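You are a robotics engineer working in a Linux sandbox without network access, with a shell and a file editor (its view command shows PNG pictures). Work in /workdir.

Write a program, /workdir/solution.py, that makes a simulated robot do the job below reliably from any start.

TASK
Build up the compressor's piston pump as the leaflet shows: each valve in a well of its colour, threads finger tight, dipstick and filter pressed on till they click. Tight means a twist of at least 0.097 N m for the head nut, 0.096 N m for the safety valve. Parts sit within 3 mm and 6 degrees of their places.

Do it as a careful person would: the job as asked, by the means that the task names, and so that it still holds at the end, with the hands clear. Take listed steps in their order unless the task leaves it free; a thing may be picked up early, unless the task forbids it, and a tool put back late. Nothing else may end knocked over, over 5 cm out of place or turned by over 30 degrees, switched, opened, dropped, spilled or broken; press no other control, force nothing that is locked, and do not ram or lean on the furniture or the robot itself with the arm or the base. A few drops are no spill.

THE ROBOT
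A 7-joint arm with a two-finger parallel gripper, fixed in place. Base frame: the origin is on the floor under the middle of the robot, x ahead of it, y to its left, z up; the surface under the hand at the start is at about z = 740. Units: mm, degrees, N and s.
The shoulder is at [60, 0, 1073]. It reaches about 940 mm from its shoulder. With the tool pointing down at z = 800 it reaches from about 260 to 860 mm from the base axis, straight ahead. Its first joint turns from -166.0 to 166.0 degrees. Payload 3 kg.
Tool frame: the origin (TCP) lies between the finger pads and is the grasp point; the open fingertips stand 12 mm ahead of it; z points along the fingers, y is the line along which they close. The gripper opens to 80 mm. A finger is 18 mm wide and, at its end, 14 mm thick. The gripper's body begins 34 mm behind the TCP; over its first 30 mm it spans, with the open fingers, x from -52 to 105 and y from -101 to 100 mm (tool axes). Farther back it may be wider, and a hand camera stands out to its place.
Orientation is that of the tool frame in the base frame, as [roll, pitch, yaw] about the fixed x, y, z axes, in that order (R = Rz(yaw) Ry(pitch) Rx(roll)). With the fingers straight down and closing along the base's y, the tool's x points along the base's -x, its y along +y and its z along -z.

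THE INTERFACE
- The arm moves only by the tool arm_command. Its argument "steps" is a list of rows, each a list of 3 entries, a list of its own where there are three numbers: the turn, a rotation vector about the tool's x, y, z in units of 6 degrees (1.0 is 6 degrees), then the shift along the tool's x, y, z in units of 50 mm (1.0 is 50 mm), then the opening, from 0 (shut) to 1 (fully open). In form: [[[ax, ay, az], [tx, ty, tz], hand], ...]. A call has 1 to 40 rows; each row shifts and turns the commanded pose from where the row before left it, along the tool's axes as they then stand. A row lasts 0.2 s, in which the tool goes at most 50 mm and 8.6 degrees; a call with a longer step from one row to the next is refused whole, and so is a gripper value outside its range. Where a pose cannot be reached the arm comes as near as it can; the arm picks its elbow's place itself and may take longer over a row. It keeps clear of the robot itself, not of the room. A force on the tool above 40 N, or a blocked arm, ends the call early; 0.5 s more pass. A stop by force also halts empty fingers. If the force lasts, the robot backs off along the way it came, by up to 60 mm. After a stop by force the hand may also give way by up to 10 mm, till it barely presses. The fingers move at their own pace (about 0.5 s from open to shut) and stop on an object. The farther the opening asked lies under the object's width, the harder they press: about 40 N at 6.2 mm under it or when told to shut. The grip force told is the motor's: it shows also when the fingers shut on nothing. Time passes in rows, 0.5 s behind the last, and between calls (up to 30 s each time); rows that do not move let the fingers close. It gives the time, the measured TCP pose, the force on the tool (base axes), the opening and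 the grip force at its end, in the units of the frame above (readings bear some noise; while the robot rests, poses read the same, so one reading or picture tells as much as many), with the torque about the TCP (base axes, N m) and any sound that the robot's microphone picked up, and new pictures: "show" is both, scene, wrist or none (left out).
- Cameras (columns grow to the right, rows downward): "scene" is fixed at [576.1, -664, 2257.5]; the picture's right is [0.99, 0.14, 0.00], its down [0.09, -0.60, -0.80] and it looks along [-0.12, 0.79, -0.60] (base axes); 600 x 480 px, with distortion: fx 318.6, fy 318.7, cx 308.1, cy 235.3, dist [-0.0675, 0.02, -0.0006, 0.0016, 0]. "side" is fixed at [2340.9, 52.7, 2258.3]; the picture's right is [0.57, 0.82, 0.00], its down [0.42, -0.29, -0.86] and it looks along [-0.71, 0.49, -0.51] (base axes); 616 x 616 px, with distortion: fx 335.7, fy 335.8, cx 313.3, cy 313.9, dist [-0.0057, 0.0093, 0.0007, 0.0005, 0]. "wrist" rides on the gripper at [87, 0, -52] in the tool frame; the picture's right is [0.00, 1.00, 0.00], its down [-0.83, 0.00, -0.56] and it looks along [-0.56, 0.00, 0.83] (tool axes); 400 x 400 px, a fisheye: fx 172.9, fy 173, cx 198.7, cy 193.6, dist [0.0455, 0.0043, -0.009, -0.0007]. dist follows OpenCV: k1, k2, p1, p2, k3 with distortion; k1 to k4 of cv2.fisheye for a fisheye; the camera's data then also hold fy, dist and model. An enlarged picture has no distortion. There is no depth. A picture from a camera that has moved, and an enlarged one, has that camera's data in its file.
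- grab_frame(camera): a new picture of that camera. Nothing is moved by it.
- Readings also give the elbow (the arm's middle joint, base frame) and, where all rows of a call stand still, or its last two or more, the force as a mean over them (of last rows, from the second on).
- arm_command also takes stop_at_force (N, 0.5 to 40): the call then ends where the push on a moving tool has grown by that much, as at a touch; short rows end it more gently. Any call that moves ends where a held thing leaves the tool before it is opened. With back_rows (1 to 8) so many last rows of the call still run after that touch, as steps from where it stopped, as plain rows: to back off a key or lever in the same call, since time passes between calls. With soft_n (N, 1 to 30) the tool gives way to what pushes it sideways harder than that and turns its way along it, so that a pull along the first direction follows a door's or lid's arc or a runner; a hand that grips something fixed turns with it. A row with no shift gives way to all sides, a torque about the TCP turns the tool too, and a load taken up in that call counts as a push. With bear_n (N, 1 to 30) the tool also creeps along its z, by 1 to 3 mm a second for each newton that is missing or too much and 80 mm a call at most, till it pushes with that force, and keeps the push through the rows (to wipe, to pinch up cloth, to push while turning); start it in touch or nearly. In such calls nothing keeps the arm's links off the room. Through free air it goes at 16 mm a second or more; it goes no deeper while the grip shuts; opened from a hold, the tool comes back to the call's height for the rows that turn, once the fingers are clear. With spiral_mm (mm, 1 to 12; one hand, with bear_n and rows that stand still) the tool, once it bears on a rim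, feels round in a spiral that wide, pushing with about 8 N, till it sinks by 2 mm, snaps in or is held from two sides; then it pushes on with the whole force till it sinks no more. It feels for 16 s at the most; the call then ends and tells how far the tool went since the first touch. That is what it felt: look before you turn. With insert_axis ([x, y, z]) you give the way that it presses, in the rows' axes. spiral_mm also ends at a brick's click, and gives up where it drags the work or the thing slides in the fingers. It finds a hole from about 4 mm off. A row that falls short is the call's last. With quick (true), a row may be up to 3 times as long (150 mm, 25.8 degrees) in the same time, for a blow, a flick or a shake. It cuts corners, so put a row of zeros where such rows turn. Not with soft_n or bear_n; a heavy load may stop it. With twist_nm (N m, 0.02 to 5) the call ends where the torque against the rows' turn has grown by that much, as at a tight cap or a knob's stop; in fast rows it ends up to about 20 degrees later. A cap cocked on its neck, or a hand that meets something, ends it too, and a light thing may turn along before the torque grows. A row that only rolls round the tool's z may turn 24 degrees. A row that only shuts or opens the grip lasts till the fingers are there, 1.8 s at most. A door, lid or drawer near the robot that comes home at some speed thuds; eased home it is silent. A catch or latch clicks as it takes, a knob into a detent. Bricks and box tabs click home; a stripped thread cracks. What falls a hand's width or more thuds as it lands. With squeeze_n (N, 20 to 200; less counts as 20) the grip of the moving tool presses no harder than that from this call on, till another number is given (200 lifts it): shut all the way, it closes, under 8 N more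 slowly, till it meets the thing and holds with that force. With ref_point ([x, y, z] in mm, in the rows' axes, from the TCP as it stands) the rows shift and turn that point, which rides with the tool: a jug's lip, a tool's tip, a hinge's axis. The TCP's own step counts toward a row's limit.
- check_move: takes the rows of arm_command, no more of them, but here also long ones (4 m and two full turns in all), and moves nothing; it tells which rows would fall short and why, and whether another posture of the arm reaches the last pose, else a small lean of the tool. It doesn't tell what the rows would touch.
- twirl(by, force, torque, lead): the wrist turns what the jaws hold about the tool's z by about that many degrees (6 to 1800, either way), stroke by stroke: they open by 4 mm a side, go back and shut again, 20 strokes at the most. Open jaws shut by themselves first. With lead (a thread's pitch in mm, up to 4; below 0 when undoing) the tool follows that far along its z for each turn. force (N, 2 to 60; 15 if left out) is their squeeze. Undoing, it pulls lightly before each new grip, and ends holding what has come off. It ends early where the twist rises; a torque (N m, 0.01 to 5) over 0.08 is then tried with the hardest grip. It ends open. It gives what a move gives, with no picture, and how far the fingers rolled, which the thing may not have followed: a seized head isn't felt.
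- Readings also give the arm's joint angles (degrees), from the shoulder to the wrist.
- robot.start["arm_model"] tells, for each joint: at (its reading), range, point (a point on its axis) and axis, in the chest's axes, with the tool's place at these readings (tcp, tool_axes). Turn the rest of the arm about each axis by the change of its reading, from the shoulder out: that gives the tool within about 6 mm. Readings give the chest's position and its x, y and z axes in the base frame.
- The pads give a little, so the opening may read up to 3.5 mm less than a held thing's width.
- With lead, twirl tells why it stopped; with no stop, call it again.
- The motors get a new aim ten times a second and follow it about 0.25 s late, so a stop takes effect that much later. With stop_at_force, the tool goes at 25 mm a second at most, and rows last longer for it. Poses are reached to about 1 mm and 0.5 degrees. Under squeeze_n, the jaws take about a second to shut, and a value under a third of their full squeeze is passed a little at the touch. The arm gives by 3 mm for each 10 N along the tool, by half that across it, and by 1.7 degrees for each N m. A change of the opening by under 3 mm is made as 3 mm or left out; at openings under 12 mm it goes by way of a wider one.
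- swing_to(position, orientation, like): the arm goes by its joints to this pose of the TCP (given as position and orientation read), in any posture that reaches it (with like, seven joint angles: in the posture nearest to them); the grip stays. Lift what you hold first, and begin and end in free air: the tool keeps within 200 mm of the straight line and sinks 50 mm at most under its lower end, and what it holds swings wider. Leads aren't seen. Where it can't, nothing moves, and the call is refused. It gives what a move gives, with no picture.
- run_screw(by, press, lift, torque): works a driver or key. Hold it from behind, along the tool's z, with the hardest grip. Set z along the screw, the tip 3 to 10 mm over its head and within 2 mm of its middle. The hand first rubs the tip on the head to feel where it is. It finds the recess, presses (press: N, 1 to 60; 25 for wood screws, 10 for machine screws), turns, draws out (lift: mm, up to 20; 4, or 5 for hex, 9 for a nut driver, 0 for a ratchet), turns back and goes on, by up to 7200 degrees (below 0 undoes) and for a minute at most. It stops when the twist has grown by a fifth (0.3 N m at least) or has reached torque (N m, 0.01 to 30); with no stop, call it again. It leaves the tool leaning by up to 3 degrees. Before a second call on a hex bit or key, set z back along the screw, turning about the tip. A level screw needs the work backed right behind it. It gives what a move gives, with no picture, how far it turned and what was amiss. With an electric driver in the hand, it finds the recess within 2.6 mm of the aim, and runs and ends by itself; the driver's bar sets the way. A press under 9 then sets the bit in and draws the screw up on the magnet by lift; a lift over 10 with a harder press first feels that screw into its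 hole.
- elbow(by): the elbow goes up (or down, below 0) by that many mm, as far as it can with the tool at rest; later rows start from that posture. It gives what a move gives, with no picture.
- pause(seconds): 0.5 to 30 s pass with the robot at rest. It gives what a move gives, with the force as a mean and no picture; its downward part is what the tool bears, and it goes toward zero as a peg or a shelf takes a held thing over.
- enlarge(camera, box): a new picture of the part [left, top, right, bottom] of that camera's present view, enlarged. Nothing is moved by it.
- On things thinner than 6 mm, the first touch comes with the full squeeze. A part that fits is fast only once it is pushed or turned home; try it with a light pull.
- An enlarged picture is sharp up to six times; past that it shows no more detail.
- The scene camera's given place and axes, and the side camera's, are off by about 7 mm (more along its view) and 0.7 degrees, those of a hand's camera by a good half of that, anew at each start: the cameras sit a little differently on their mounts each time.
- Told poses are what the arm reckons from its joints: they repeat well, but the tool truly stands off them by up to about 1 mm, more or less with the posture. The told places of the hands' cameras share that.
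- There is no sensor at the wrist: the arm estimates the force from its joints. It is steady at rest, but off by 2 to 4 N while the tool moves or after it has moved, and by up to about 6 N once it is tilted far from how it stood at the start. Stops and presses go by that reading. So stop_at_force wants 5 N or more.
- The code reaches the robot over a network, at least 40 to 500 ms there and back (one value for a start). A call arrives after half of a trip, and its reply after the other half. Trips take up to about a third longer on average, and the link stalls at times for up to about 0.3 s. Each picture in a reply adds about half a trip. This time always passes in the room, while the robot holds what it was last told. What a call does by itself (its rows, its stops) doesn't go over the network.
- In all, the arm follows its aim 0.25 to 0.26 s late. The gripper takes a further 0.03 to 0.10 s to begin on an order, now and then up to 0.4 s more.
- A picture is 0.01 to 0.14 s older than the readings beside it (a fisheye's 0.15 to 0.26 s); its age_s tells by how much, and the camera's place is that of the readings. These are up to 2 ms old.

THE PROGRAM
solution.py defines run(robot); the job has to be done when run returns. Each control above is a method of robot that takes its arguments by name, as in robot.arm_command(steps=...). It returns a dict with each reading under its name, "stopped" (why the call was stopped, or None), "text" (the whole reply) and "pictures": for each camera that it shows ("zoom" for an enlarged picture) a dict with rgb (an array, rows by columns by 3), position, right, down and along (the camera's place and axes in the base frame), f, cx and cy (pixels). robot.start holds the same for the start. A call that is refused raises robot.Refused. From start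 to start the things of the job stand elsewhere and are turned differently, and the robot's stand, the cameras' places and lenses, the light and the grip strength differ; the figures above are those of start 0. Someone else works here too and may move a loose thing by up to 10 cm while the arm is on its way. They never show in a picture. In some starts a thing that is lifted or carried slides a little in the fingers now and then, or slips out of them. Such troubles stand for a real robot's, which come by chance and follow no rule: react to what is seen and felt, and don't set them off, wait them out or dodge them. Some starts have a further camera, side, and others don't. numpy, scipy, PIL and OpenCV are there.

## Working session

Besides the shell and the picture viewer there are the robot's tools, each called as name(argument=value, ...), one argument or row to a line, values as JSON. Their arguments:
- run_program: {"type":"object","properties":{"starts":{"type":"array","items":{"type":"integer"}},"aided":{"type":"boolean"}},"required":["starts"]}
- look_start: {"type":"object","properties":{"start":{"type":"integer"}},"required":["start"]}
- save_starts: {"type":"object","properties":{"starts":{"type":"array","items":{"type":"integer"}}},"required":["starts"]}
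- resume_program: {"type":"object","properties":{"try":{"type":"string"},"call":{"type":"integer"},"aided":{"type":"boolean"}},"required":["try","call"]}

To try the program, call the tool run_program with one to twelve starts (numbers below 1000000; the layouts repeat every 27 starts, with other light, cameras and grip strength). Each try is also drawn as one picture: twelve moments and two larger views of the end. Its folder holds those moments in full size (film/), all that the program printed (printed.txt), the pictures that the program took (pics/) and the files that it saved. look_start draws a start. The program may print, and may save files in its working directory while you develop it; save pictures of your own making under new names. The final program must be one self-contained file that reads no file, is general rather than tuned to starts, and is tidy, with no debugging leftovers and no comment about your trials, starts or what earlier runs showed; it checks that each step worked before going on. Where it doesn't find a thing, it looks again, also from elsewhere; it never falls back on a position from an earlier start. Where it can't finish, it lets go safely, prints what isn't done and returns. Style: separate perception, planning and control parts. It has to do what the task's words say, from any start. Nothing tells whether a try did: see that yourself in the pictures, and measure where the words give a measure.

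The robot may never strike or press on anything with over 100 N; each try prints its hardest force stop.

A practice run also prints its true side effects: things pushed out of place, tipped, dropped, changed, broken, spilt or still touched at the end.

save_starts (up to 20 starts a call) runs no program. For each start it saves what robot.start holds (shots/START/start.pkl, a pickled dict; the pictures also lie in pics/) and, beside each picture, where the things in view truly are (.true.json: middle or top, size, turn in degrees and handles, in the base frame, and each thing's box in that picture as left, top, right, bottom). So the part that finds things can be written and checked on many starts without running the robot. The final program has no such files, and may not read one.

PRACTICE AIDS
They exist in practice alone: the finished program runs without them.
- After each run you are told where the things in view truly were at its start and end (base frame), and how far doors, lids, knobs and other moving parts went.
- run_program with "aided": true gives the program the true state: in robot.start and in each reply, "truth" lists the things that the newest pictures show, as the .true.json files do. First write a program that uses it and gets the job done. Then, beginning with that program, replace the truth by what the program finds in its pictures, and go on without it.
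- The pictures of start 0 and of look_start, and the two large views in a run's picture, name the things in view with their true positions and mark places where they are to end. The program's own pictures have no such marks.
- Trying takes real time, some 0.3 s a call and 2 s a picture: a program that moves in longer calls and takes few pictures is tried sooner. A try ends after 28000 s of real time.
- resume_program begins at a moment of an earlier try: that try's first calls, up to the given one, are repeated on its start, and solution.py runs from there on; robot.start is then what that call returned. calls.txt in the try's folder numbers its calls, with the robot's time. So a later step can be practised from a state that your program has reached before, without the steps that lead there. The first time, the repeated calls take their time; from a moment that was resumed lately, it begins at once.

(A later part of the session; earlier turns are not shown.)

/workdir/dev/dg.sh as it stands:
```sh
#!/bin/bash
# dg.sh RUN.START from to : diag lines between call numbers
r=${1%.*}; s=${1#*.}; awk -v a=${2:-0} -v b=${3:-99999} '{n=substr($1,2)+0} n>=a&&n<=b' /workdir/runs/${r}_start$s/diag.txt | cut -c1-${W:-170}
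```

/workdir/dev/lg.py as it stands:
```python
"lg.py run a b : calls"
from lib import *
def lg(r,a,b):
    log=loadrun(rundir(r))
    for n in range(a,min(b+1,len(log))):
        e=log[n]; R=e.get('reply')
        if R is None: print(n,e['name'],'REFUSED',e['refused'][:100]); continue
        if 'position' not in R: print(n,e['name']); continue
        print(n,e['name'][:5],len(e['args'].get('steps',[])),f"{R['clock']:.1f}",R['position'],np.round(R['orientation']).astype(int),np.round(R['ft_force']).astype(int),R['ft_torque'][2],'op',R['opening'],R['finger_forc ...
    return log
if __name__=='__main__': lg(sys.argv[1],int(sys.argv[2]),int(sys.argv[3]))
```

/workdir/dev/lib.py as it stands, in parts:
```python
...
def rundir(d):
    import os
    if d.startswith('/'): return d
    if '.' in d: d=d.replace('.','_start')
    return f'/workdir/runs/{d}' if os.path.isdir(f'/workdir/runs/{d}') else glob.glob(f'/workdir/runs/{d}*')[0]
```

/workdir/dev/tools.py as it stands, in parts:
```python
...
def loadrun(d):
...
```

```bash
cd /workdir && W=190 dev/dg.sh 043.20 470 720 | grep -v "way\|carried\|doubt" | head -90; python dev/lg.py 043.20 605 630
```

```text
[471 881s]   seen blue valve 0.77 0.69 [388. 488. 870.]
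[472 881s]   seen blue valve 0.76 0.71 [379. 479. 870.]
[478 881s]   seen blue valve 0.68 0.70 [359. 502. 867.]
[489 919s]   seen blue valve 0.98 0.72 [455. 626. 747.]
[500 943s]   stray blue valve 0.60 [457.  626.9 748.8] tilt 180 None
[500 943s] searched; lacks [] cpu 78
[500 943s] moving blue valve r 742 lean 174 [0. 0. 8.] w 19 roll 0 skew 0 rake 0 floor 7.5 cpu 12
[500 943s] BLUE VALVE MOVE r 742 lean 174 [0. 0. 8.] w 19 roll 0 skew 0 rake 0 floor 7.5 cpu 12
[508 974s]       held [ 0.8 -0.1 14.1 -0.3 -0.9 -0.6] 0.71 lag [-1.2 -0.3 -0.1] F [ 1. -0.  1.] 
[508 974s]     took ag 0.71 off [ 0.2 -0.4  0. ] op 18.5
[513 988s]     set down [603. 433. 755.] tilt 124
[513 988s]    lost at [600. 437. 751.] pump frame [ 216.  133. -101.]
[518 996s]   seen blue valve 0.91 0.51 [605. 428. 750.]
[529 1019s]   stray blue valve 0.55 [605.1 428.8 750.7] tilt 102 ('true', [605.0, 429.0, 750.0], 101)
[529 1019s] searched; lacks [] cpu 15
[529 1019s] moving blue valve r 693 lean 90 [0. 0. 8.] w 19 roll 0 skew 0 rake 0 floor 1.5 cpu 1
[529 1019s] BLUE VALVE MOVE r 693 lean 90 [0. 0. 8.] w 19 roll 0 skew 0 rake 0 floor 1.5 cpu 1
[537 1043s]       held [-6.7 -0.2  1.   0.   1.4  0.7] 0.88 lag [-1.1  0.7  0.9] F [0. 1. 0.] 
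[537 1043s]     took ag 0.88 off [0.  0.  0.1] op 18.9
[542 1054s]     set down [602. 434. 751.] tilt 35
[542 1054s]    lost at [600. 437. 757.] pump frame [216. 133. -95.]
[547 1062s]   seen blue valve 0.98 0.95 [605. 430. 747.]
[558 1085s]   stray blue valve 0.76 [604.9 430.7 748.8] tilt 0 ('true', [605.0, 431.0, 747.0], 0)
[558 1085s] searched; lacks [] cpu 14
[558 1085s] BLUE VALVE direct r 695 lean 0 [ 0.   0.  19.5] w 17 roll 0 skew 0 rake 0 floor 1.5 cpu 0
[566 1104s]       held [ 0.4  0.   0.1  0.1 -0.4 -0.4] 0.83 lag [ 0.3 -0.1  0.3] F [0. 0. 0.] 
[566 1104s]     took ag 0.83 off [0.  0.2 0. ] op 15.3
[568 1112s]     host off=[-0.29  0.72  0.1 ] agreement=0.82
[570 1114s]       held [ 0.3 -0.1  0.2  0.1 -0.2 -0.1] 0.83 lag [ 0.  -0.8  0.2] F [ 1. -0.  0.] 
[572 1115s]       held [ 0.3 -0.1  0.1  0.2 -0.2  0.5] 0.83 lag [ 0.4 -0.7 -0. ] F [ 0.  1. -1.] 
[575 1120s]       held [ 0.3  0.2  0.1  0.9 -0.2  0.3] 0.84 lag [ 0.3 -0.8 -0.5] F [ 0. -0.  2.] 
[575 1120s]     in at [ 0.7  0.   0.8  0.6 -0.1 -0.1]
[578 1124s]     inspect off=[-0.91  0.3   0.17  0.06] agreement=0.97
[578 1124s] STEP blue valve 143 calls
[578 1124s] RED VALVE direct r 430 lean 0 [ 0.   0.  19.5] w 17 roll 0 skew 0 rake 0 floor 1.5 cpu 0
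[586 1138s]       held [-1.9 -0.2  1.5 -0.2 -0.4  0.3] 0.78 lag [ 1.  -1.7  0.5] F [1. 1. 0.] 
[586 1138s]     took ag 0.78 off [ 1.7 -0.8  0. ] op 15.8
[587 1141s] INJECT red valve row 8 height 142
[587 1141s]    !! carry Lost('injected')
[588 1143s]    lost at [305. 431. 882.] pump frame [ 11. -80.  30.]
[593 1148s]   seen red valve 0.97 0.61 [274. 357. 747.]
[594 1148s]   seen red valve 0.88 0.57 [452. 445. 750.]
[601 1166s]   stray red valve 0.56 [275.2 358.6 748.8] tilt 180 ('true', [275.0, 359.0, 747.0], 180)
[601 1166s] searched; lacks [] cpu 9
[601 1166s] RED VALVE direct r 710 lean 0 [ 0.   0.  19.5] w 17 roll 0 skew 0 rake 0 floor 1.5 cpu 0
[609 1186s]       held [-0.9 -0.1  1.7  0.1 -0.5 -0. ] 0.82 lag [-0.6 -0.2  0.6] F [ 0. -0.  0.] 
[609 1186s]     took ag 0.82 off [ 1.4 -0.4  0. ] op 16.0
[611 1192s]     host off=[-0.38  0.89  0.16] agreement=0.85
[613 1195s]       held [-0.9 -0.3  1.6 -0.3 -0.3 -1. ] 0.76 lag [-0.2  1.2  1. ] F [0. 1. 0.] 
[615 1197s]       held [-0.7 -0.2  1.5 -0.4 -0.4 -1.4] 0.76 lag [-0.1  0.8  0.8] F [ 1. -1.  0.] 
[617 1200s]       held [-0.8 -0.1  1.6  0.2 -0.6 -2.2] 0.71 lag [ 0.1 -0.2  0.1] F [ 0. -1.  0.] stopped in r
[618 1205s]     bear [1.4 0.2 1. ] stopped in row 5: the force on the tool passed its limit at 546 N (the readings are from after the stop); the commanded pose is now the measured one ['the 
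[619 1205s]       held [-4.6 -0.   1.5  0.6 11.7 -3. ] 0.77 lag [-0.4 -0.3 -0. ] F [1. 0. 1.] stopped in r
[622 1210s]       held [-4.7 -0.1  1.6  0.3 11.6 -3.7] 0.74 lag [-0.2 -0.2  0.2] F [1. 1. 1.] 
[624 1212s]       held [-4.8 -0.1  1.7 -0.  11.9 -4.4] 0.78 lag [-0.3 -0.  -0.4] F [ 1. -0. -0.] 
[624 1212s]    !! insert Trouble('it has slid too far in the fingers')
[629 1227s]     set down [600. 437. 740.] tilt 0
[629 1227s] RED VALVE direct r 695 lean 0 [ 0.   0.  19.5] w 17 roll 0 skew 0 rake 0 floor 1.5 cpu 0
[633 1233s]    !! take Missing('it is not where it was')
[633 1233s]    lost at [600. 437. 747.] pump frame [ 216.  133. -105.]
[638 1240s]   seen red valve 0.98 0.87 [546. 354. 747.]
[640 1240s]   seen red valve 0.78 0.55 [401. 377. 747.]
[647 1258s]   stray red valve 0.76 [545.3 356.1 749. ] tilt 0 ('true', [545.0, 356.0, 747.0], 0)
[647 1258s] searched; lacks [] cpu 10
[647 1258s] RED VALVE direct r 602 lean 0 [ 0.   0.  19.5] w 17 roll 0 skew 0 rake 0 floor 1.5 cpu 0
[655 1277s]       held [ 1.  -0.2 -0.9 -0.2 -0.9  0.9] 0.83 lag [-0.7  0.8 -0.1] F [0. 0. 0.] 
[655 1277s]     took ag 0.83 off [-0.3  0.1  0. ] op 15.5
[657 1284s]     host off=[-0.11 -0.1   0.09] agreement=0.93
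[659 1286s]       held [ 0.9 -0.1 -0.8  0.3 -0.6  1.7] 0.85 lag [-0.2  0.2  0.6] F [ 1.  1. -0.] 
[661 1288s]       held [ 0.9 -0.  -0.8  0.7 -0.4  1.4] 0.83 lag [-0.6  0.2  0.8] F [ 0. -0.  1.] 
[664 1293s]       held [ 0.5  0.1 -0.6  1.1 -0.2  0.7] 0.83 lag [-0.8  0.2  0.2] F [0. 0. 2.] 
[664 1293s]     in at [-0.9 -0.1  0.8  0.5  0.3 -0.7]
[667 1296s]     inspect off=[ 0.13 -0.02  0.06  0.49] agreement=0.97
[667 1296s] STEP red valve 89 calls
[667 1296s] moving red valve r 418 lean 156 [0. 0. 8.] w 19 roll 0 skew 0 rake 0 floor 1.5 cpu 3
[667 1296s] RED VALVE MOVE r 418 lean 156 [0. 0. 8.] w 19 roll 0 skew 0 rake 0 floor 1.5 cpu 3
[675 1313s]       held [ 1.5 -0.1 10.7 -0.1 -2.6  0.3] 0.65 lag [ 1.   0.2 -0.6] F [-0. -0.  0.] 
[675 1313s]     took ag 0.65 off [-0.1  0.  -0. ] op 18.9
[682 1330s]     set down [493. 172. 756.] tilt 111
[682 1330s]    lost at [499. 168. 754.] pump frame [ 333. -129.  -99.]
[687 1337s]   seen red valve 0.96 0.55 [495. 167. 750.]
[688 1337s]   stray red valve 0.14 [647.8 225.4 746.9] tilt 180 ('true', [497.0, 167.0, 750.0], 101)
[690 1337s]   seen red valve 0.78 0.45 [396. 373. 747.]
[698 1357s]   stray red valve 0.56 [496.5 167.4 749.8] tilt 101 ('true', [497.0, 167.0, 750.0], 101)
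[698 1357s] searched; lacks [] cpu 11
[698 1357s] moving red valve r 463 lean 84 [0. 0. 8.] w 19 roll 0 skew 0 rake 0 floor 1.5 cpu 1
[698 1357s] RED VALVE MOVE r 463 lean 84 [0. 0. 8.] w 19 roll 0 skew 0 rake 0 floor 1.5 cpu 1
[706 1376s]       held [-5.8 -0.1  2.4 -0.2  0.2  0.6] 0.87 lag [ 1.  -0.9 -0.2] F [ 2.  0. -0.] 
[706 1376s]     took ag 0.87 off [-0.2  0.1 -0.8] op 18.9
[711 1387s]     set down [496. 170. 748.] tilt 34
605 enlarge
606 arm_c 15 1183.6 [482.7, 572.8, 759.3] [ 180    0 -120] [1 1 2] 0.02 op 27.5 0.0  
607 arm_c 3 1185.1 [482.7, 572.8, 759.4] [ 180    0 -120] [1 1 2] 0.01 op 16.0 28.0  
608 arm_c 4 1186.5 [482.8, 573.0, 771.1] [ 180    0 -120] [0 0 0] -0.2 op 16.0 27.7  
609 enlarge
610 arm_c 23 1192.5 [359.3, 472.0, 928.7] [-180    0  -99] [0 0 1] -0.16 op 16.0 27.5  
611 enlarge
612 arm_c 10 1195.4 [358.6, 472.5, 890.4] [-180    0  -99] [0 1 0] -0.02 op 16.0 28.0  
613 enlarge
614 arm_c 4 1197.3 [358.2, 474.1, 885.4] [-180    0  -98] [ 1 -1  0] -0.06 op 16.0 27.9  
615 enlarge
616 arm_c 10 1200.5 [358.6, 474.3, 881.4] [179   0 -98] [ 0 -1  0] -0.03 op 16.0 28.5  stopped in row 10: the force on the tool changed b
617 enlarge
618 arm_c 5 1205.2 [358.7, 473.9, 881.6] [179   0 -98] [1 0 1] -0.19 op 16.0 28.3 thud, thud stopped in row 5: the force on the tool passed its
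619 enlarge
620 arm_c 6 1207.7 [358.7, 474.6, 911.6] [179   0 -98] [1 0 0] -0.25 op 16.0 27.8  
621 arm_c 6 1209.6 [358.4, 473.6, 891.9] [-179   12  -96] [1 1 1] -0.25 op 16.0 28.1  
622 enlarge
623 arm_c 4 1211.5 [358.3, 473.7, 886.7] [-180   12  -95] [1 0 0] -0.03 op 16.0 28.0  
624 enlarge
625 arm_c 32 1220.0 [601.5, 438.6, 777.6] [-180   12  -90] [0 1 1] -0.03 op 15.5 28.2  
626 arm_c 4 1221.5 [601.6, 438.8, 765.9] [-180   12  -90] [1 1 1] -0.09 op 15.5 28.1  
627 arm_c 5 1223.2 [601.9, 439.1, 762.9] [-180   12  -90] [0 0 7] -0.04 op 15.5 28.1  
628 arm_c 3 1225.1 [601.9, 439.0, 762.9] [-180   12  -90] [1 0 2] -0.05 op 27.5 0.1  
629 arm_c 7 1227.2 [601.4, 438.8, 814.7] [-180   12  -90] [1 0 1] -0.29 op 27.5 0.1  
630 arm_c 8 1229.8 [600.4, 438.7, 1036.1] [-180   12  -90] [1 1 1] -0.04 op 27.5 0.0  
```

```bash
cd /workdir && cat dev/va.py && cat dev/lib.py && ls runs/043_start20 | head && ls runs/043_start20/pics | wc -l
```

```text
"va.py run:n run:n ... : the pictures at or after these calls"
from lib import *
ims=[];L=[];C={}
for a in sys.argv[1:]:
    r,n=a.split(':')
    if r not in C: C[r]=runpics(r)[0]
    p=next(p for p in C[r] if p.n>=int(n)); ims.append(p.rgb); L.append(f'{r} {p.n}')
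cols=min(len(ims),3 if len(ims)<=6 else 4)
mont(ims,cols,'/workdir/view/a.png',L,size=min(600,1600//cols))
"offline helpers: the program's code plus old logs as Pictures"
import sys,glob,pickle
sys.path.insert(0,'/workdir/dev')
import tools
from tools import loadrun,mont,R_of
import numpy as np
np.set_printoptions(precision=2,suppress=True,linewidth=200)
tag=lambda *a,**k:None
for f in sorted(glob.glob('/workdir/src/*.py')): exec(compile(open(f).read(),f,'exec'))
_th=np.arctan2(.5626,.8267)
NOM=Pose([86.45,0,-52.7],np.array([[0,1,0],[-np.cos(_th),0,-np.sin(_th)],[-np.sin(_th),0,np.cos(_th)]]).T)
def told(p):
    R=np.array([p['right'],p['down'],p['along']]).T; u,_,v=np.linalg.svd(R); return Pose(p['position'],u@v)
def old(p,mount=NOM,opening=None,nom=NOM):
    q=Picture(p,told(p)@nom.inverse(),mount,p.get('opening',80) if opening is None else opening); q.tag=p.get('tag'); return q
def show(pic,bodies=(),k=2,others=(),col=(255,0,255)):
    im=cv2.resize(pic.rgb,None,fx=k,fy=k,interpolation=cv2.INTER_CUBIC)
    for b in bodies:
        s=Sight(pic,b,[o for o in list(bodies)+list(others) if o is not b])
        for u,v in pic.project(b.pose@s.edges[:,:3]):
            cv2.circle(im,(int(round((u+.5)*k-.5)),int(round((v+.5)*k-.5))),1,col,-1)
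    return im
def rect(pic,pose,w,h,res):
    xs=(np.arange(int(w/res))+.5)*res-w/2; ys=h/2-(np.arange(int(h/res))+.5)*res
    a,b=np.meshgrid(xs,ys); uv=pic.project(pose@np.stack([a,b,0*a],-1)).astype(np.float32)
    return cv2.remap(pic.rgb,uv[...,0],uv[...,1],cv2.INTER_CUBIC)
def fitshape(build,x0,pose,pics,spread=(9,9,0,0,0,0),others=(),fixed=(),reaches=(1.5,1,.7,.5,.5,.4),sag=.4):
    "build(**params)->Shape; fits params, pose and a small shift of each picture"
    names=[k for k in x0 if k not in fixed]; x={k:v+(0 if k in fixed else .00137*(i+1)**1.3) for i,(k,v) in enumerate(x0.items())}; free=np.flatnonzero(spread)
    sags=np.zeros((len(pics),3)); nf=len(free); nn=len(names)
    for reach in reaches:
        sh=build(**x); J=[];E=[]
        for n,p in enumerate(pics):
            ps=pose.shifted(sags[n])
            eye=ps.inverse()@p.camera.p; all_=sh.edges_from(eye); mask=p.shows(ps@all_[:,:3],[Body(sh,ps),*others])
            S=Sight(p,Body(sh,ps),others); pl=p.camera.inverse()@ps
            if len(S.edges)<5: continue
            S.search(pl,reach); e=S.errors(pl); cols=np.zeros((len(e),nf+nn+sags.size))
            for c,i in enumerate(free): cols[:,c]=(S.errors(pl.nudged(np.eye(6)[i]*1e-3))-e)/1e-3
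            for i in range(3): cols[:,nf+nn+3*n+i]=(S.errors(p.camera.inverse()@ps.shifted(np.eye(3)[i]*1e-3))-e)/1e-3
            for c,k in enumerate(names):
                for h in(1e-5,-1e-5):
                    ed=build(**{**x,k:x[k]+h}).edges_from(eye)
                    if len(ed)==len(mask): break
                S.edges=ed[mask]; cols[:,nf+c]=(S.errors(pl)-e)/h
            J.append(cols); E.append(e)
        J=np.vstack(J);E=np.concatenate(E); d=np.zeros(J.shape[1])
        pr=np.r_[np.full(nf+nn,.5),np.full(sags.size,9/sag**2)]; cur=np.r_[np.zeros(nf+nn),sags.ravel()]
        for _ in range(8):
            w=1/(1+((E+J@d)/max(.6,reach))**2); H=(J.T*w)@J+np.diag(pr); d=-np.linalg.solve(H,(J.T*w)@E+pr*cur)
        st=np.zeros(6); st[free]=d[:nf]; pose=pose.nudged(st); sags+=d[nf+nn:].reshape(-1,3)
        for k,v in zip(names,d[nf:]): x[k]+=v
    sd=np.sqrt(np.diag(np.linalg.inv(H)))[nf:]
    print('pose',pose.p,round(pose.yaw,2),'med',round(float(np.median(abs(E))),2),'sag',abs(sags).max(0),'\n   ',' '.join(f'{k}={x[k]:.2f}({s:.2f})' for k,s in zip(names,sd)))
    return build(**x),[pose.shifted(s) for s in sags]
def runpics(d,mount=None):
    "the run's enlarged pictures as Pictures, with tags"
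    log=loadrun(rundir(d)); out=[]
    for n,e in enumerate(log):
        if 'pic' in e:
            q=Picture(e['reply']['pictures']['zoom'],Pose(*e['pic']['tool']),mount or Pose(*e['pic']['mount']),min(e['pic']['opening'],79.9))
            q.tags=dict(e.get('tags',[])); q.n=n; q.truth=e['reply'].get('truth'); q.file=e['reply']['pictures']['zoom']['file']; out.append(q)
    return out,log
def rundir(d):
    import os
    if d.startswith('/'): return d
    if '.' in d: d=d.replace('.','_start')
    return f'/workdir/runs/{d}' if os.path.isdir(f'/workdir/runs/{d}') else glob.glob(f'/workdir/runs/{d}*')[0]
calls.txt
diag.txt
film
film.png
log.pkl
pics
printed.txt
solution.py
892
```

```bash
cd /workdir/dev && python va.py 043.20:611 043.20:613 043.20:615 043.20:617 043.20:619 043.20:622 && python - <<'E'
from lib import *
log=loadrun(rundir('043.20'))
print(log[618]['reply']['text'][:1200])
for n in (611,613,615,617,619,622,657,667):
    T=log[n]['reply'].get('truth') or []
    print(n,[(t['name'][:6],np.round(t['centre'],1).tolist()) for t in T if 'valve' in t['name'] and 'safety' not in t['name']])
E
```

```text
clock: 1205.2
position: [358.7, 473.9, 881.6]
orientation: [179.4, 0.3, -97.7]
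ft_force: [1.4, 0.2, 1.0]
mean force: [-0.04, -3.39, 7.35]
ft_torque: [-0.06, 0.17, -0.19]
opening: 16.0
finger_force: 28.3
joint angles: [50.4, 18.3, 7.2, 125.2, -2.7, 36.6, -22.8]
elbow: [165.0, 143.1, 1347.0]
joints allow a turn about the tool's z of: [150.0, -220.0]
the tool went since the first touch: [0.0, -0.4, 5.6]
chest position: [-0.2, 0.1, 1073.0]
chest axes: [[1.0, 0.0, 0.0], [0.0, 1.0, 0.0], [0.0, 0.0, 1.0]]
heard: thud, thud
stops so far: 1, the hardest at 546 N
stopped in row 5: the force on the tool passed its limit at 546 N (the readings are from after the stop); the commanded pose is now the measured one
611 [('valve ', [353.0, 496.0, 859.0]), ('delive', [275.0, 359.0, 747.0]), ('delive', [359.0, 471.0, 917.0]), ('intake', [376.0, 490.0, 864.0]), ('intake', [348.0, 519.0, 864.0])]
613 [('valve ', [353.0, 496.0, 859.0]), ('delive', [275.0, 359.0, 747.0]), ('delive', [358.0, 472.0, 879.0]), ('intake', [376.0, 490.0, 864.0]), ('intake', [348.0, 519.0, 864.0])]
615 [('valve ', [353.0, 496.0, 859.0]), ('delive', [275.0, 359.0, 747.0]), ('delive', [358.0, 473.0, 874.0]), ('intake', [376.0, 490.0, 864.0]), ('intake', [348.0, 519.0, 864.0])]
617 [('valve ', [353.0, 496.0, 859.0]), ('delive', [275.0, 359.0, 747.0]), ('delive', [358.0, 473.0, 869.0]), ('intake', [376.0, 490.0, 864.0]), ('intake', [348.0, 519.0, 864.0])]
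619 [('valve ', [353.0, 494.0, 859.0]), ('delive', [275.0, 359.0, 747.0]), ('delive', [359.0, 471.0, 869.0]), ('intake', [376.0, 490.0, 864.0]), ('intake', [506.0, 501.0, 750.0])]
622 [('valve ', [353.0, 494.0, 859.0]), ('delive', [275.0, 359.0, 747.0]), ('delive', [359.0, 473.0, 879.0]), ('intake', [376.0, 490.0, 864.0]), ('intake', [477.0, 472.0, 750.0])]
657 [('valve ', [353.0, 494.0, 859.0]), ('delive', [275.0, 359.0, 747.0]), ('delive', [359.0, 471.0, 914.0]), ('intake', [376.0, 490.0, 864.0]), ('intake', [477.0, 472.0, 750.0])]
667 [('valve ', [353.0, 494.0, 859.0]), ('delive', [275.0, 359.0, 747.0]), ('delive', [359.0, 472.0, 864.0]), ('intake', [376.0, 490.0, 864.0]), ('intake', [477.0, 472.0, 750.0])]
```

View /workdir/view/a.png

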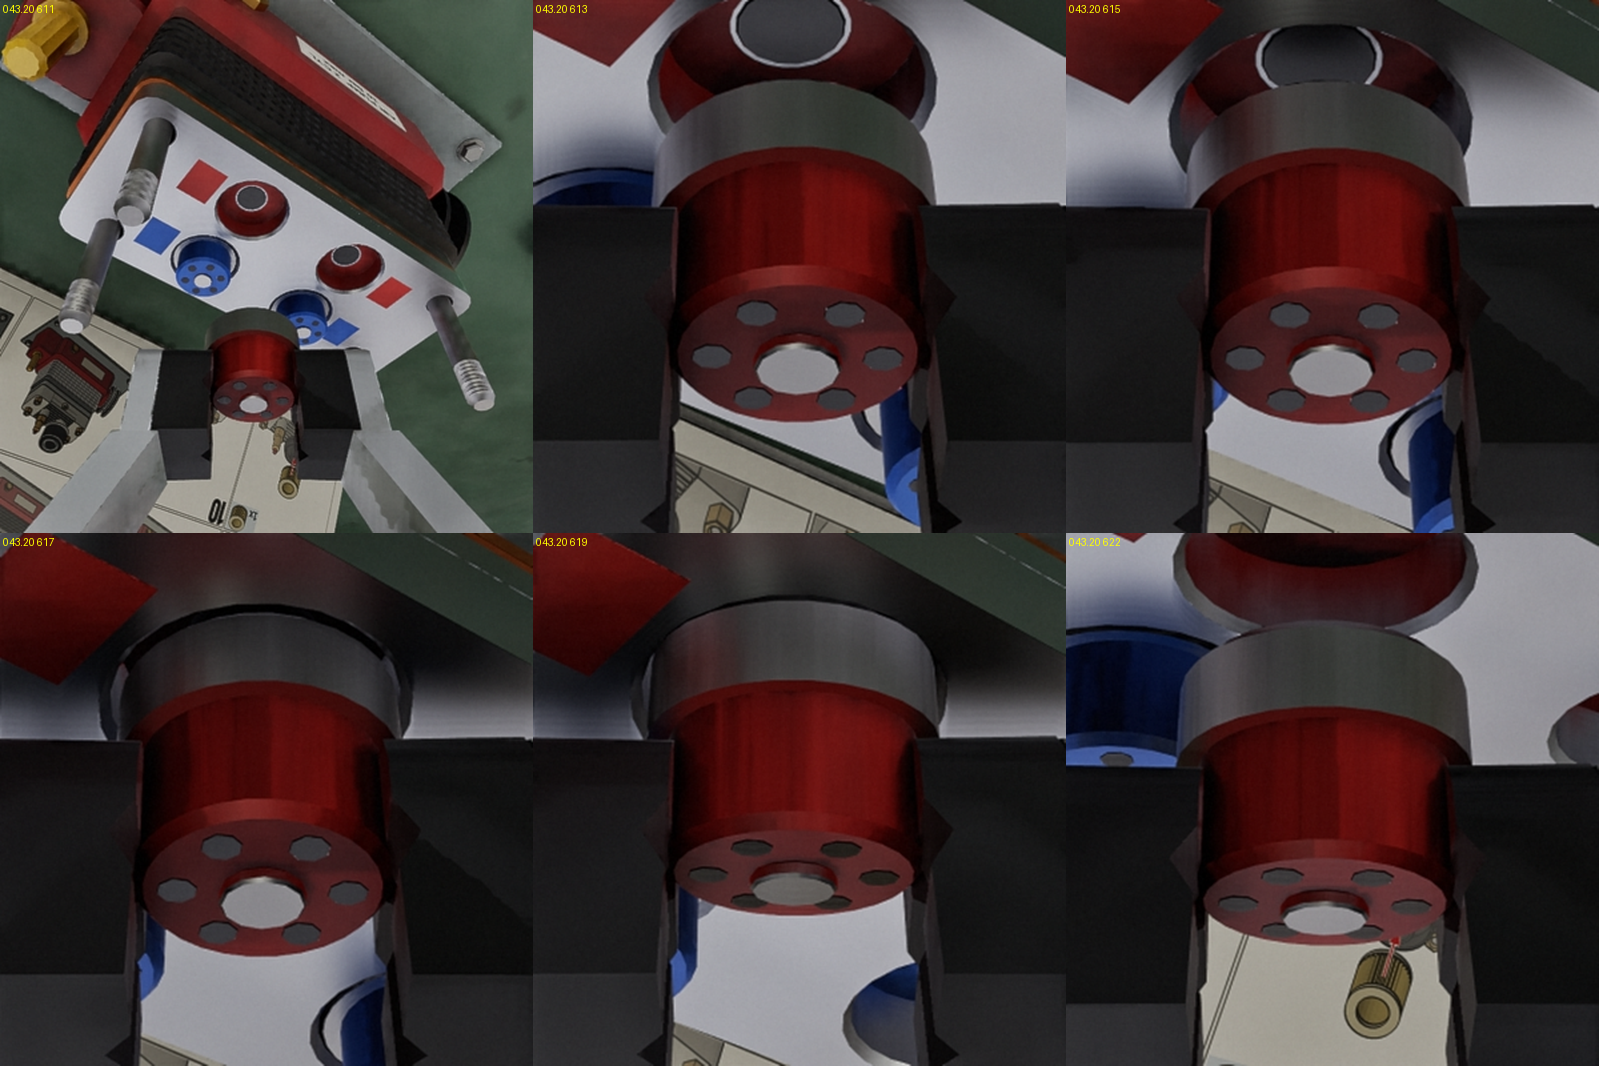

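```bash
cd /workdir && for f in runs/04[13]_start*/diag.txt runs/03[6-9]_start*/diag.txt runs/040_start*/diag.txt; do awk -v f=${f:5:11} '/ direct /{k=$3" "$4} /  bear /{print f,k,substr($0,1,95); n=2; next} n>0{print "          ",substr($0,1,110); n--}' $f; done | cut -c1-150 | grep -v "held" | head -120
```

```text
041_start16 RED VALVE [226 442s]     bear (8,) {'spiral_mm': 2} [ 2.6 -1.5  1.4] stopped in row 5: the force on the t
           [227 442s]     in at [ 0.5 -0.1  0.8  0.5 -0.4  1. ]
041_start18 RED VALVE [337 557s]     bear (8,) {'spiral_mm': 2} [-0.6  1.1  2.5] stopped in row 5: it sank and bears 
           [338 557s]     in at [-0.8 -1.2  0.5 -0.5 -1.4 -1.7]
041_start18 SAFETY VALVE [648 1285s]     bear (12,) {} [-2.1  2.7 11. ] None []
           [649 1287s]    lost at [423. 599. 750.] pump frame [-124.  122. -102.]
           [654 1294s]   seen safety valve 0.94 0.65 [399. 608. 749.]
041_start18 SAFETY VALVE [671 1334s]     bear (12,) {} [ 1.7 -2.9 12.7] None []
           [672 1336s]    lost at [358. 645. 750.] pump frame [-202.  108. -102.]
           [677 1343s]   seen safety valve 0.94 0.67 [344. 660. 749.]
041_start19 BLUE VALVE [219 356s]     bear (8,) {'spiral_mm': 2} [-0.1 -0.4 -0.8] stopped in row 5: it sank and bears 
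           [220 356s]     in at [ 0.7 -0.1  0.4 -0.3 -0.5 -0.5]
041_start23 RED VALVE [279 451s]     bear (8,) {'spiral_mm': 2} [1.2 0.8 0.6] stopped in row 5: it sank and bears aga
           [280 451s]     in at [-1.5  0.2  0.6  0.1 -0.1 -0.4]
041_start23 HEAD NUT [340 576s]     bear (8,) {'spiral_mm': 2} [-0.2 -0.8 -0.8] stopped in row 5: the force on the t
041_start24 FILTER BASE [649 1227s]     bear (12,) {} [ 2.2 -1.6  1.5] stopped in row 8: the force on the tool passed i
           [650 1229s]    lost at [889.  70. 752.] pump frame [ 229.   76. -101.]
           [655 1236s]   seen filter element 0.89 0.80 [916.  93. 752.]
041_start25 BLUE VALVE [232 444s]     bear (8,) {'spiral_mm': 2} [-0.4  1.8 -0.1] stopped in row 5: the force on the t
           [233 444s]     in at [ 0.5 -1.1  0.   0.4 -0.4  1.8]
           [289 597s]     in at [-0.5 -1.1  0.6  0.1 -0.3  0.8]
043_start14 RED VALVE [309 637s]     bear [0.2 0.5 0.2] stopped in row 5: the force on the tool passed its limit at 4
043_start20 RED VALVE [618 1205s]     bear [1.4 0.2 1. ] stopped in row 5: the force on the tool passed its limit at 
           [210 354s]     in at [ 0.1  0.2 -0.  -0.6 -1.5  0.1]
           [381 666s]     in at [-1.1 -0.1  0.1  0.9 -0.4  0.2]
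           [775 1562s]     in at [-1.6  0.4  3.2  0.1  0.7 -0.2]
           [357 782s]     in at [-1.5  0.2  0.3 -0.3 -0.7 -1.4]
           [401 880s]     in at [-1.7  0.5  0.1  0.9 -0.7 -0.2]
040_start10 RED VALVE [280 434s]     bear (8,) {'spiral_mm': 2} [ 0.7 -0.4 -0.2] stopped in row 5: it sank and bears 
           [281 434s]     in at [-1.6  0.5  0.8  0.5 -2.9  1.6]
040_start11 BLUE VALVE [215 314s]     bear (8,) {'spiral_mm': 2} [-3.4  0.1  2.5] stopped in row 5: it sank and bears 
           [216 314s]     in at [-0.4  0.   0.3 -0.3 -0.7 -0.6]
040_start11 RED VALVE [259 385s]     bear (8,) {'spiral_mm': 2} [ 0.2 -1.2 -0.2] stopped in row 5: it sank and bears 
           [260 385s]     in at [-0.5  0.   0.4 -0.1 -0.3  0.6]
040_start12 RED VALVE [289 488s]     bear (8,) {'spiral_mm': 2} [-5.3 -0.3  9.8] None ['the tool went since the first
           [290 488s]     in at [ 0.5 -1.2  0.6 -0.7  0.3 -0.3]
040_start13 RED VALVE [254 493s]     bear (8,) {'spiral_mm': 2} [-2.2 -1.7  2.4] stopped in row 5: it sank and bears 
           [255 493s]     in at [-0.3 -0.3  0.3  0.1 -1.8 -0. ]
040_start14 DIPSTICK direct [433 668s]     bear (12,) {} [ 5.3 -0.7 11. ] None []
           [434 669s]    lost at [499. 739. 745.] pump frame [-539.   -1. -107.]
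           [439 676s]   seen valve plate 0.94 0.73 [495. 740. 745.]
040_start15 RED VALVE [201 339s]     bear (8,) {'spiral_mm': 2} [0.7 1.1 0.4] stopped in row 5: it sank and bears aga
           [202 339s]     in at [-0.3 -1.7  0.6 -1.1 -0.7  1.3]
040_start15 RED VALVE [223 376s]     bear (8,) {'spiral_mm': 2} [-0.4  0.7  0.1] stopped in row 5: it sank and bears 
           [224 376s]     in at [-0.6 -0.2  0.6  0.3 -0.3 -1.2]
040_start7/ BLUE VALVE [191 350s]     bear (8,) {'spiral_mm': 2} [-1.8 -3.7 -0.2] stopped in row 5: it sank and bears 
           [192 350s]     in at [ 0.6 -0.1 -0.2  0.4 -1.2  0.9]
```

```bash
cd /workdir && cat src/c_models.py && sed -n 1,260p src/e_planning.py
```

```text
# ======================================================================================
# Models: the hand, the pump and its parts
# ======================================================================================

SHOULDER = np.array([60.0, 0.0, 1073.0])
FINGERTIP = 12.0  # how far the fingertips stand ahead of the TCP
FULL_OPENING = 80.0
PALM = [Solid((-13, -97, -34), (13, 97, -37)), Solid((-17, -101, -37), (17, 101, -44)),
        Solid((-20, -102, -44), (20, 102, -64)),
        Solid((-25, -100, -64), (25, 100, -90)), Solid((-31, -98, -90), (31, 104, -116)),
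        Solid((-52, -17, -45), (-20, 17, -84)), Solid((-38, -88, -116), (38, 100, -150)),
        post(46, -230, -116)]
CAMERA = [Body(Shape([block(25, 26, -12.5, 12.5)]), Pose((92.5, 0, -68), turn(-34 * Y))),
          Body(Shape([block(60, 10, -5, 5)]), Pose((54, 0, -85), turn(-20 * Y)))]
# In the wrist's frame z is the axis of the sixth joint, and x points along the forearm.
WRIST_SKIN = np.vstack([post(50, -46, 128).skin(8), Solid((0, -35, 55), (170, 35, 122)).skin(10),
                        post(56, 120, 330).skin(12)[:, ::-1]])


def hand_shape(opening):
    """The hand in the tool's frame. Its edges are those of the dark pads on the light fingers."""
    solids, edges = [], []
    for side in (1, -1):
        def across(y):
            return side * (opening / 2 + y)
        solids += [Solid((-9, across(0), -6), (9, across(14), FINGERTIP)),
                   Solid((-10, across(8.5), -15), (10, across(20), -6)),
                   Solid((-10.5, across(12), -34), (10.5, across(26), -15))]
        for start, end, look in (((8.75, across(9.37), -5), (8.75, across(9.37), 9), DARK),
                                 ((-6.7, across(8.2), -6), (5.7, across(8.2), -6), DARK),
                                 ((8.75, across(8.4), -6), (8.75, across(2), -6), EITHER),
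                                 ((-8.8, across(1), -6), (-8.8, across(7.4), -6), EITHER),
                                 ((8.75, across(13), 9.05), (8.75, across(1), 9.05), EITHER)):
            edges.append(segment(*(start, end)[::side], look, spacing=0.8))
    return Shape(solids + PALM, edges)


@functools.lru_cache
def hand_skin(opening):
    """Points all over the hand and its camera, in the tool's frame."""
    return np.vstack([solid.skin(7 if solid in PALM else 3) for solid in hand_shape(opening).solids]
                     + [body.pose @ body.shape.skin(4) for body in CAMERA])


# The pump's frame: the origin is the middle of the deck, x points at the dipstick's hole.
# A part's frame has the pump's axes when it is fitted, and its origin in its underside.
DECK_HEIGHT = 112.0
STUDS = [(56.0, -19.0), (-51.0, 19.0), (-56.0, -19.0), (51.0, 19.0)]
STUD_TOP = 48.8
OIL_HOLE = (97.3, 0.0, -56.7)
WELLS = [(x, y) for y in (12.5, -12.5) for x in (20.0, -20.0)]
BOSS, SPIGOT = 24.0, -17.0


def slab(height, edges, solids=()):
    """One of the layers that go over the four studs."""
    holes = [ring(4.3, height, DARK, x, y) for x, y in STUDS]
    if height > 5:
        edges = [*edges, rectangle(132.2, 56.3, 0, cut=9), *[ring(4.3, 0, EITHER, x, y) for x, y in STUDS]]
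    return Shape([block(132, 56, 0, height), *solids],
                 [rectangle(132.2, 56.3, height, cut=9), *holes, *edges])


def turned(posts, edges, solids=()):
    """A part made of posts, given as radius, bottom and top, one upon the other."""
    posts = [post(*sizes) for sizes in posts]
    return Shape([*posts, *solids], edges, flanks=posts)


PUMP = Shape(
    [block(132, 56, -8, -0.7), block(138, 66, -47, -8), block(150, 76, -105.5, -47),
     block(245, 125, -DECK_HEIGHT, -105.5), block(36, 42, -105.5, OIL_HOLE[2], x=93.5),
     block(34, 60, -105.5, -56, x=-92), block(34, 44, -105.5, -42, x=-92),
     block(22, 10, -105.5, -76, 48, -42),
     *[post(8, -105.5, -100, x, y) for x in (-108, 108) for y in (-49, 49)],
     *[post(4, 0, STUD_TOP - 1.3, x, y) for x, y in STUDS]],
    [rectangle(132.2, 56.3, -0.7, cut=10), ring(5.9, OIL_HOLE[2], DARK, x=OIL_HOLE[0]),
     *[ring(17.9, -0.7, DARK, x) for x in (-20, 20)],
     *[ring(2.7, STUD_TOP, EITHER, x, y) for x, y in STUDS]])
COPPER_GASKET = slab(1.5, [ring(17.7, 1.5, EITHER, x) for x in (-20, 20)])
HEAD_GASKET = slab(1.5, [rectangle(67.5, 22.3, 1.5, EITHER, 2, y=y) for y in (-12.7, 12.7)])
VALVE_PLATE = slab(10, [*[ring(11, 10, DARK, x, y) for x, y in WELLS],
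                        *[rectangle(9.8, 11.8, 10, EITHER, 1, 1.9 * x, y) for x, y in WELLS]])
HEAD = slab(26, [ring(9.8, 39.2, EITHER, BOSS), ring(5.15, 39.2, DARK, BOSS),
                 ring(4.25, 54.2, DARK, SPIGOT), ring(5.7, 54.2, EITHER, SPIGOT)],
            [post(10, 26, 39.2, BOSS), post(12, 26, 41.5, SPIGOT), post(7, 41.5, 53.5, SPIGOT)])
VALVE = turned([(10, 0, 5.8), (8.5, 5.8, 13.5)],
               [ring(9.15, 0), ring(10, 0.3), ring(10, 5.8), ring(8.5, 5.8), ring(8.5, 13.5), ring(2.65, 15.05)])
NUT_BODY = Hexagon(13, 0, 10, 0.47)
NUT_OUTSIDE = Shape([NUT_BODY], [NUT_BODY.edges])
NUT = Shape([NUT_BODY], [NUT_BODY.edges, ring(4.3, 10), ring(5, 0)])  # its underside is countersunk
SAFETY_VALVE = turned([(6.45, 22, 37.8), (3.4, 37.8, 43.5)],
                      [hexagon(17, 10), hexagon(17, 21.8), ridges(17, 11, 21), ring(6.45, 37.8),
                       ring(3.3, 44)], [post(5, 0, 10), post(8.5, 10, 21.8)])
DIPSTICK = turned([(1.85, -35, -11), (5.15, -7.5, 0), (10, 0, 4.1), (7, 4.1, 38)],
                  [ring(1, -35.8), ring(3, -10.8), ring(10, 0), ring(10, 4.1), ring(7, 38), ring(5.1, 40)])
FILTER_BASE = Shape([post(25, 0, 4.3), post(21.9, 4.3, 10.7), post(9, 4.3, 18)],
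                    [ring(25, 0), ring(25, 4.3), ring(21.9, 10.7), ring(20, 10.7, DARK),
                     ring(9, 18, BRIGHT), ring(7.2, 18, DARK), ring(7.2, 0)])
ELEMENT = turned([(18, 0, 22)], [ring(18, 0), ring(18, 22, BRIGHT), ring(10.65, 22, DARK), ring(10.65, 0)])
COVER = turned([(24.9, 0, 28)],
               [ring(24.8, 0), ring(23, 0), ring(25, 28), ring(16, 28.3, BRIGHT), ring(11.8, 28.3, DARK)])
BLOCK = Shape([block(48, 116, 0, 40, y=30)], [rectangle(47, 115, z, cut=4, y=30) for z in (0, 40)])
UNSEEN = Shape([post(2, -60, 1)])  # something that a fingertip has met
GASKET_REST = Shape([block(14, 96, -14, -0.5, x) for x in (-43, 43)])
LEAFLET = Shape([*[block(436, 206 - 11 * k, 22 * k, 22 * k + 22, y=97 + 5.5 * k) for k in range(12)],
                 block(1500, 20, 0, 450, y=200)])  # with the bench's backboard behind it


# ======================================================================================
# Planning
# ======================================================================================

ALOFT = 1035.0  # the tool travels at this height, over everything on the bench,
ALOFT_RADIUS = 700.0  # and no farther than this from the shoulder
SCREW_LIFT = 2.2  # a screwed part is turned this much higher up than it is taken
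SEATED = 2.0  # a part that is no farther over its seat than this sits in it
EASY_TWIST = 45.0  # the middle of the wrist's range, as a twist against the arm's bearing


def radius_of(point):
    return np.hypot(*(point - SHOULDER)[:2])


def polar_pose(angle, radius, height, twist=0.0, lean=0.0):
    """A tool pose as seen from the shoulder. A lean above zero points the fingers outward."""
    position = SHOULDER * (1, 1, 0) + radius * heading(angle) + height * Z
    return Pose(position, turn(angle * Z) @ turn(-lean * Y) @ fingers_down(twist))


def twist_of(tool):
    """How far the hand is turned about its fingers, against the arm's bearing."""
    upright = turn(swing(tool.R[:, 2], -Z)) @ tool.R
    return wrap(bearing(-upright[:, 0]) - bearing(tool.p - SHOULDER) - EASY_TWIST) + EASY_TWIST


def poses_between(start, goal, spacing=15.0, degrees=8.0):
    """Poses on the straight way to a goal, with the hand turning the way that the wrist can."""
    ends = np.array([np.r_[tool.p, swing(-Z, tool.R[:, 2]), bearing(tool.p - SHOULDER) + twist_of(tool)]
                     for tool in (start, goal)])
    change = ends[1] - ends[0]
    count = max(np.hypot(*change[:2]) / spacing, np.linalg.norm(change[3:]) / degrees)
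    return [Pose(row[:3], turn(row[3:6]) @ fingers_down(row[6]))
            for row in np.linspace(*ends, int(count) + 2)]


class Kinematics:
    """The arm's chain of joints, and its postures with the elbow up."""

    MARGIN = 6.0
    LEAST_BEND = 32.0  # an elbow that is straighter than this follows badly

    def __init__(self, start):
        model = start["arm_model"]
        chest = Pose(start["chest position"], np.array(start["chest axes"]).T)
        self.zero, self.range = np.array(model["at"]), np.array(model["range"], float)
        self.range += (self.MARGIN, -self.MARGIN)
        self.range[3, 0] = self.LEAST_BEND
        self.points, self.axes = chest @ model["point"], np.array(model["axis"]) @ chest.R.T
        self.tool = chest @ Pose(model["tcp"], np.array(model["tool_axes"]).T)

    def chain(self, angles):
        """The joints' points and axes, and the tool's pose, at these angles."""
        moved, points, axes = Pose(), [], []
        for point, axis, change in zip(self.points, self.axes, np.radians(angles - self.zero)):
            points.append(moved @ point)
            axes.append(moved.R @ axis)
            rotation = cv2.Rodrigues(axis * change)[0]
            moved = moved @ Pose(point - rotation @ point, rotation)
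        return np.array(points), np.array(axes), moved @ self.tool

    def posture(self, tool):
        """The joint angles for a tool pose, or None where it is out of easy reach."""
        angles = np.array([bearing(tool.p - SHOULDER), 20, 0, 100, 0, 60, -twist_of(tool)])
        free = [0, 1, 3, 4, 5, 6]
        for _ in range(25):
            points, axes, reached = self.chain(angles)
            miss = np.r_[(tool.p - reached.p) / 300, cv2.Rodrigues(tool.R @ reached.R.T)[0][:, 0]]
            if np.abs(miss).max() < 1e-3:
                within = (angles >= self.range[:, 0]) & (angles <= self.range[:, 1])
                is_singular = abs(angles[5]) < 12 and abs(angles[4]) > 30
                return angles if within.all() and not is_singular else None
            slopes = np.c_[np.cross(axes, reached.p - points) / 300, axes][free]
            step = np.degrees(np.linalg.solve(slopes @ slopes.T + 1e-4 * np.eye(6), slopes @ miss))
            angles[free] += step / max(1.0, np.abs(step).max() / 20)
        return None

    def wrist_skin(self, angles):
        """Points all over the wrist and the forearm."""
        points, axes, _ = self.chain(angles)
        along = axes[4] * np.sign(axes[4] @ (points[3] - points[5]))
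        return Pose(points[5], np.c_[along, np.cross(axes[5], along), axes[5]]) @ WRIST_SKIN

    def ascent(self, tool):
        """The way from a pose up to where the arm may swing, and the posture there, or None."""
        straight = (tool.shifted(max(0.0, z - tool.p[2]) * Z) for z in (970, 930, 890))
        clear = next((pose for pose in straight if self.posture(pose) is not None), None)
        inward = -heading(bearing(tool.p - SHOULDER))
        for shift in (0, 40, -40, 80, -80, -120, 130, -170) if clear else ():
            shift += max(0.0, radius_of(tool.p) - ALOFT_RADIUS)
            above = tool.shifted(shift * inward + max(0.0, ALOFT - tool.p[2]) * Z)
            angles = self.posture(above)
            if angles is not None:
                return clear, above, angles
        return None


@dataclass(eq=False)
class Grasp:
    """The tool's pose in a part's frame, the part's width there, and what speaks against it."""
    pose: Pose
    width: float
    cost: float
    floor: float  # the fingertips stay this far over the part's lowest point
    roll: float  # the hand comes in tipped sideways by this much
    skew: float  # the part turns by this much as the jaws shut on it,
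    rake: float  # and one finger draws it this far to the middle

    @property
    def opening(self):
        return self.width + 11 + 2 * abs(self.rake)

    def settled(self, part):
        """The pose that a part takes as the jaws shut."""
        return part.pose @ Pose.level((0, 0, 0), self.skew) @ Pose(self.rake * Y)

    def at(self, part):
        """The tool's pose on a part."""
        tool, reach = self.settled(part) @ self.pose @ Pose(axes=turn(self.roll * X)), self.opening / 2 + 14
        tips = tool @ dots((-9, 9), (-reach, reach), FINGERTIP)
        return tool.shifted(max(0.0, part.bottom + self.floor - tips[:, 2].min()) * Z)

    def hold(self, part):
        """The part's pose in the tool's frame once the jaws have shut."""
        lift = (self.settled(part) @ self.pose).inverse() @ self.at(part).p
        return (self.pose @ Pose(lift * (1, 0, 1))).inverse()


def grasps(height, width, leans=(0,), shifts=(0,), rolls=(0,), skews=(0,), rakes=(0,), floors=(1.5,),
           azimuths=(0,), cost=0):
    """All grasps with these leans, shifts, rolls, skews and rakes, each either way."""
    signed = [sorted({sign * value for value in values for sign in (1, -1)})
              for values in (leans, shifts, rolls, skews, rakes)]
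    found = []
    for lean, shift, roll, skew, rake, floor, azimuth in itertools.product(*signed, floors, azimuths):
        pose = Pose((shift, 0, height), fingers_down(azimuth) @ turn(lean * Y))
        oddness = (8 * abs(shift) / width + abs(roll) / 2 + abs(skew) / 8 + 2 * abs(rake) ** 0.5
                   + 2 * floors.index(floor))
        found.append(Grasp(pose, width, cost + oddness, floor, roll, skew, rake))
    return found


def slab_grasps(height, *args, **options):
    return grasps(height, 56, *args, azimuths=(0, 180), **options)


def by_its_ends(length, tilt=90):
    """The grasps of a part that lies at this tilt in which the jaws shut along its axis."""
    return [Grasp(Pose(length / 2 * Z, fingers_down(0) @ turn(side * Y) @ turn(spin * Z) @ turn(lean * Y)),
                  length, cost=0, floor=1.5, roll=0, skew=0, rake=0)
            for side, spin, lean in itertools.product((tilt, -tilt), (90, -90), range(-30, 31, 15))]


def side_on(choices):
    """The grasps in which the hand camera does not look along the part's axis."""
    return [grasp for grasp in choices if abs(unit(grasp.pose @ CAMERA[0].pose.p - grasp.pose.p)[2]) < 0.88]


@dataclass(eq=False)
class Step:
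    """One part and how it is fitted. Heights count from its seat."""
    kind: Kind
    seat: tuple  # in the pump's frame
    entry: float  # the height at which the part may first touch
    rest: float  # the height to which it is lowered
    fitting: list  # the grasps with which it can be fitted
    spare: list  # the grasps with which it can be moved to a better place, or set upright
    squeeze: float = 40.0
    gap: float = 5.0  # how far each finger opens when it lets go
    finish: str = "lay"  # or "press" or "screw"
    turns: int = 0  # the length of its thread
    twist: float = 0.0  # what counts as tight, in N m

    @property
    def spin(self):
        """How far the part may be turned in its seat before it looks the same again."""
        return {360: 1, 60: 30, ROUND: 0}[self.kind.period]

    def height_in(self, seat, pose):
        """How high a part with this pose is over its seat, or infinity if it is aside or askew."""
        off = seat.inverse() @ pose
        is_turned = self.kind.period == 360 and abs(off.yaw) > 4
        return np.inf if np.hypot(*off.p[:2]) > 2.2 or off.tilt > 4.5 or is_turned else abs(off.p[2])


def leaflet_steps():
    """The leaflet's steps in their order."""
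    slight, steep, any_lean = range(0, 50, 5), range(36, 145, 9), range(0, 181, 6)
    gasket = [*slab_grasps(7, (0, 10, 20, 30), (0, 10, 20), (0, 4), floors=(-6,)),
              *slab_grasps(0, (33,), (0, 8), floors=(0,), cost=4),
              *slab_grasps(0, (0, 20), (0, 8), floors=(0,), cost=16)]
    astray = gasket + slab_grasps(7, slight, (0, 25, 50), floors=(-6, 0), cost=16)
    dipstick = [*grasps(20, 14, steep), *grasps(2, 20, steep, floors=(2, 7.5), cost=2),
                *grasps(-23, 3.7, steep, floors=(3,), cost=5)]
    valve = [*grasps(8, 19, any_lean, (0, 3), floors=(1.5, 7.5)),
             *grasps(8, 19, any_lean, (0, 3), rakes=(14, 24)), *by_its_ends(15, 101)]
    nut = [*grasps(6, 13, any_lean, (0, 3), skews=(0, 15, 30)),
           *grasps(6, 13, range(0, 25, 3), (0, 3), skews=(0, 15, 30), rakes=(15, 27)), *by_its_ends(10)]
    by_its_bosses = grasps(36, 63, range(60, 121, 6), (2.5,), azimuths=(90, 270), cost=3)
    head = [*slab_grasps(25, range(0, 181, 8), (0, 15, 30), (0, 5, 10)),
            *[grasp for grasp in by_its_bosses if grasp.pose.p[0] > 0]]
    return [
        Step(COPPER_KIND, (0, 0, 0), STUD_TOP, 8, gasket, astray, squeeze=20),
        Step(DIPSTICK_KIND, OIL_HOLE, 36, 1.5, side_on(grasps(22, 14, (50, 57, 64, 85, 90, 95))),
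             side_on(dipstick), squeeze=200, finish="press"),
        Step(PLATE_KIND, (0, 0, 1.5), STUD_TOP - 1.5, 0, slab_grasps(14, (0, 12)),
             slab_grasps(8, any_lean, (0, 20, 38, 52), (0, 4), rakes=(0, 6), floors=(1.5, 4))),
        *[Step(VALVE_KINDS["blue" if y > 0 else "red"], (x, y, 5.5), 6, 0, grasps(19.5, 17), valve, gap=2)
          for x, y in WELLS],
        Step(MINT_KIND, (0, 0, 11.5), STUD_TOP - 11.5, 8, gasket, astray, squeeze=20),
        Step(HEAD_KIND, (0, 0, 13), STUD_TOP - 13, 0, slab_grasps(25) + slab_grasps(27, (12,)),
             head, squeeze=200),
        *[Step(NUT_KIND, (x, y, 39), STUD_TOP - 39, 8.2, grasps(13.5, 13), nut, gap=2.75,
               finish="screw", turns=6, twist=0.097)
          for x, y in STUDS],
        Step(SAFETY_KIND, (BOSS, 0, 44), 8.2, 3.6,
             [*grasps(24, 17, range(0, 36, 7), rolls=(0, 7), skews=(0, 15), floors=(12,)),
              *grasps(21, 17, range(45, 91, 9), skews=(30,), cost=2)],
             grasps(17, 17, steep, skews=(30,)) + grasps(31, 13, any_lean, skews=(0, 30), cost=3),
             gap=3, finish="screw", turns=3, twist=0.096),
        Step(BASE_KIND, (SPIGOT, 0, 55), 12.2, 1.5, grasps(23.5, 19), grasps(6, 49, any_lean),
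             squeeze=200, finish="press"),
        Step(ELEMENT_KIND, (SPIGOT, 0, 60.3), 12.7, 0, grasps(22, 36),
             grasps(13, 36, any_lean, floors=(1.5, 8)) + by_its_ends(22), squeeze=20),
        Step(COVER_KIND, (SPIGOT, 0, 60.3), 22, 1.5, grasps(20, 50),
             grasps(15, 50, any_lean, floors=(1.5, 8)), squeeze=200, finish="press")]


@dataclass
class Plan:
    """A part is taken as if it had the pose source, for its seat at the pose target or to be put down."""
    grasp: Grasp
    source: Pose
    target: Pose = None


def alike(pose, period):
    """The poses in which a thing with this period is the same as in this one."""
    return [pose @ Pose.level((0, 0, 0), yaw) for yaw in np.arange(0, 360, period or 15)]


def best_of(rated):
    """Of pairs of a rating (or None) and a choice, the one that is rated best, or two Nones."""
    return max((pair for pair in rated if pair[0] is not None), key=lambda pair: pair[0],
               default=(None, None))


def release(kind, hold, opening):
    """How best to let go of a part so held, on the bench: a cost, the hand's lean and the part's drop.

    A part that has fallen over is turned as far upright as the hand can lean, and tips the rest.
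    """
    leans = np.arange(-90, 91, 1.5)
    ups = (fingers_down(0) @ turn(np.outer(leans, Y)))[:, 2]
    skin = hand_skin(opening)[::3]
    lowest = (skin @ ups.T - np.where(skin[:, 2:] > -7, 0.5, 5)).min(0)
    drops = np.maximum((hold @ kind.shape.skin(3) @ ups.T).min(0) - lowest, 0)
```

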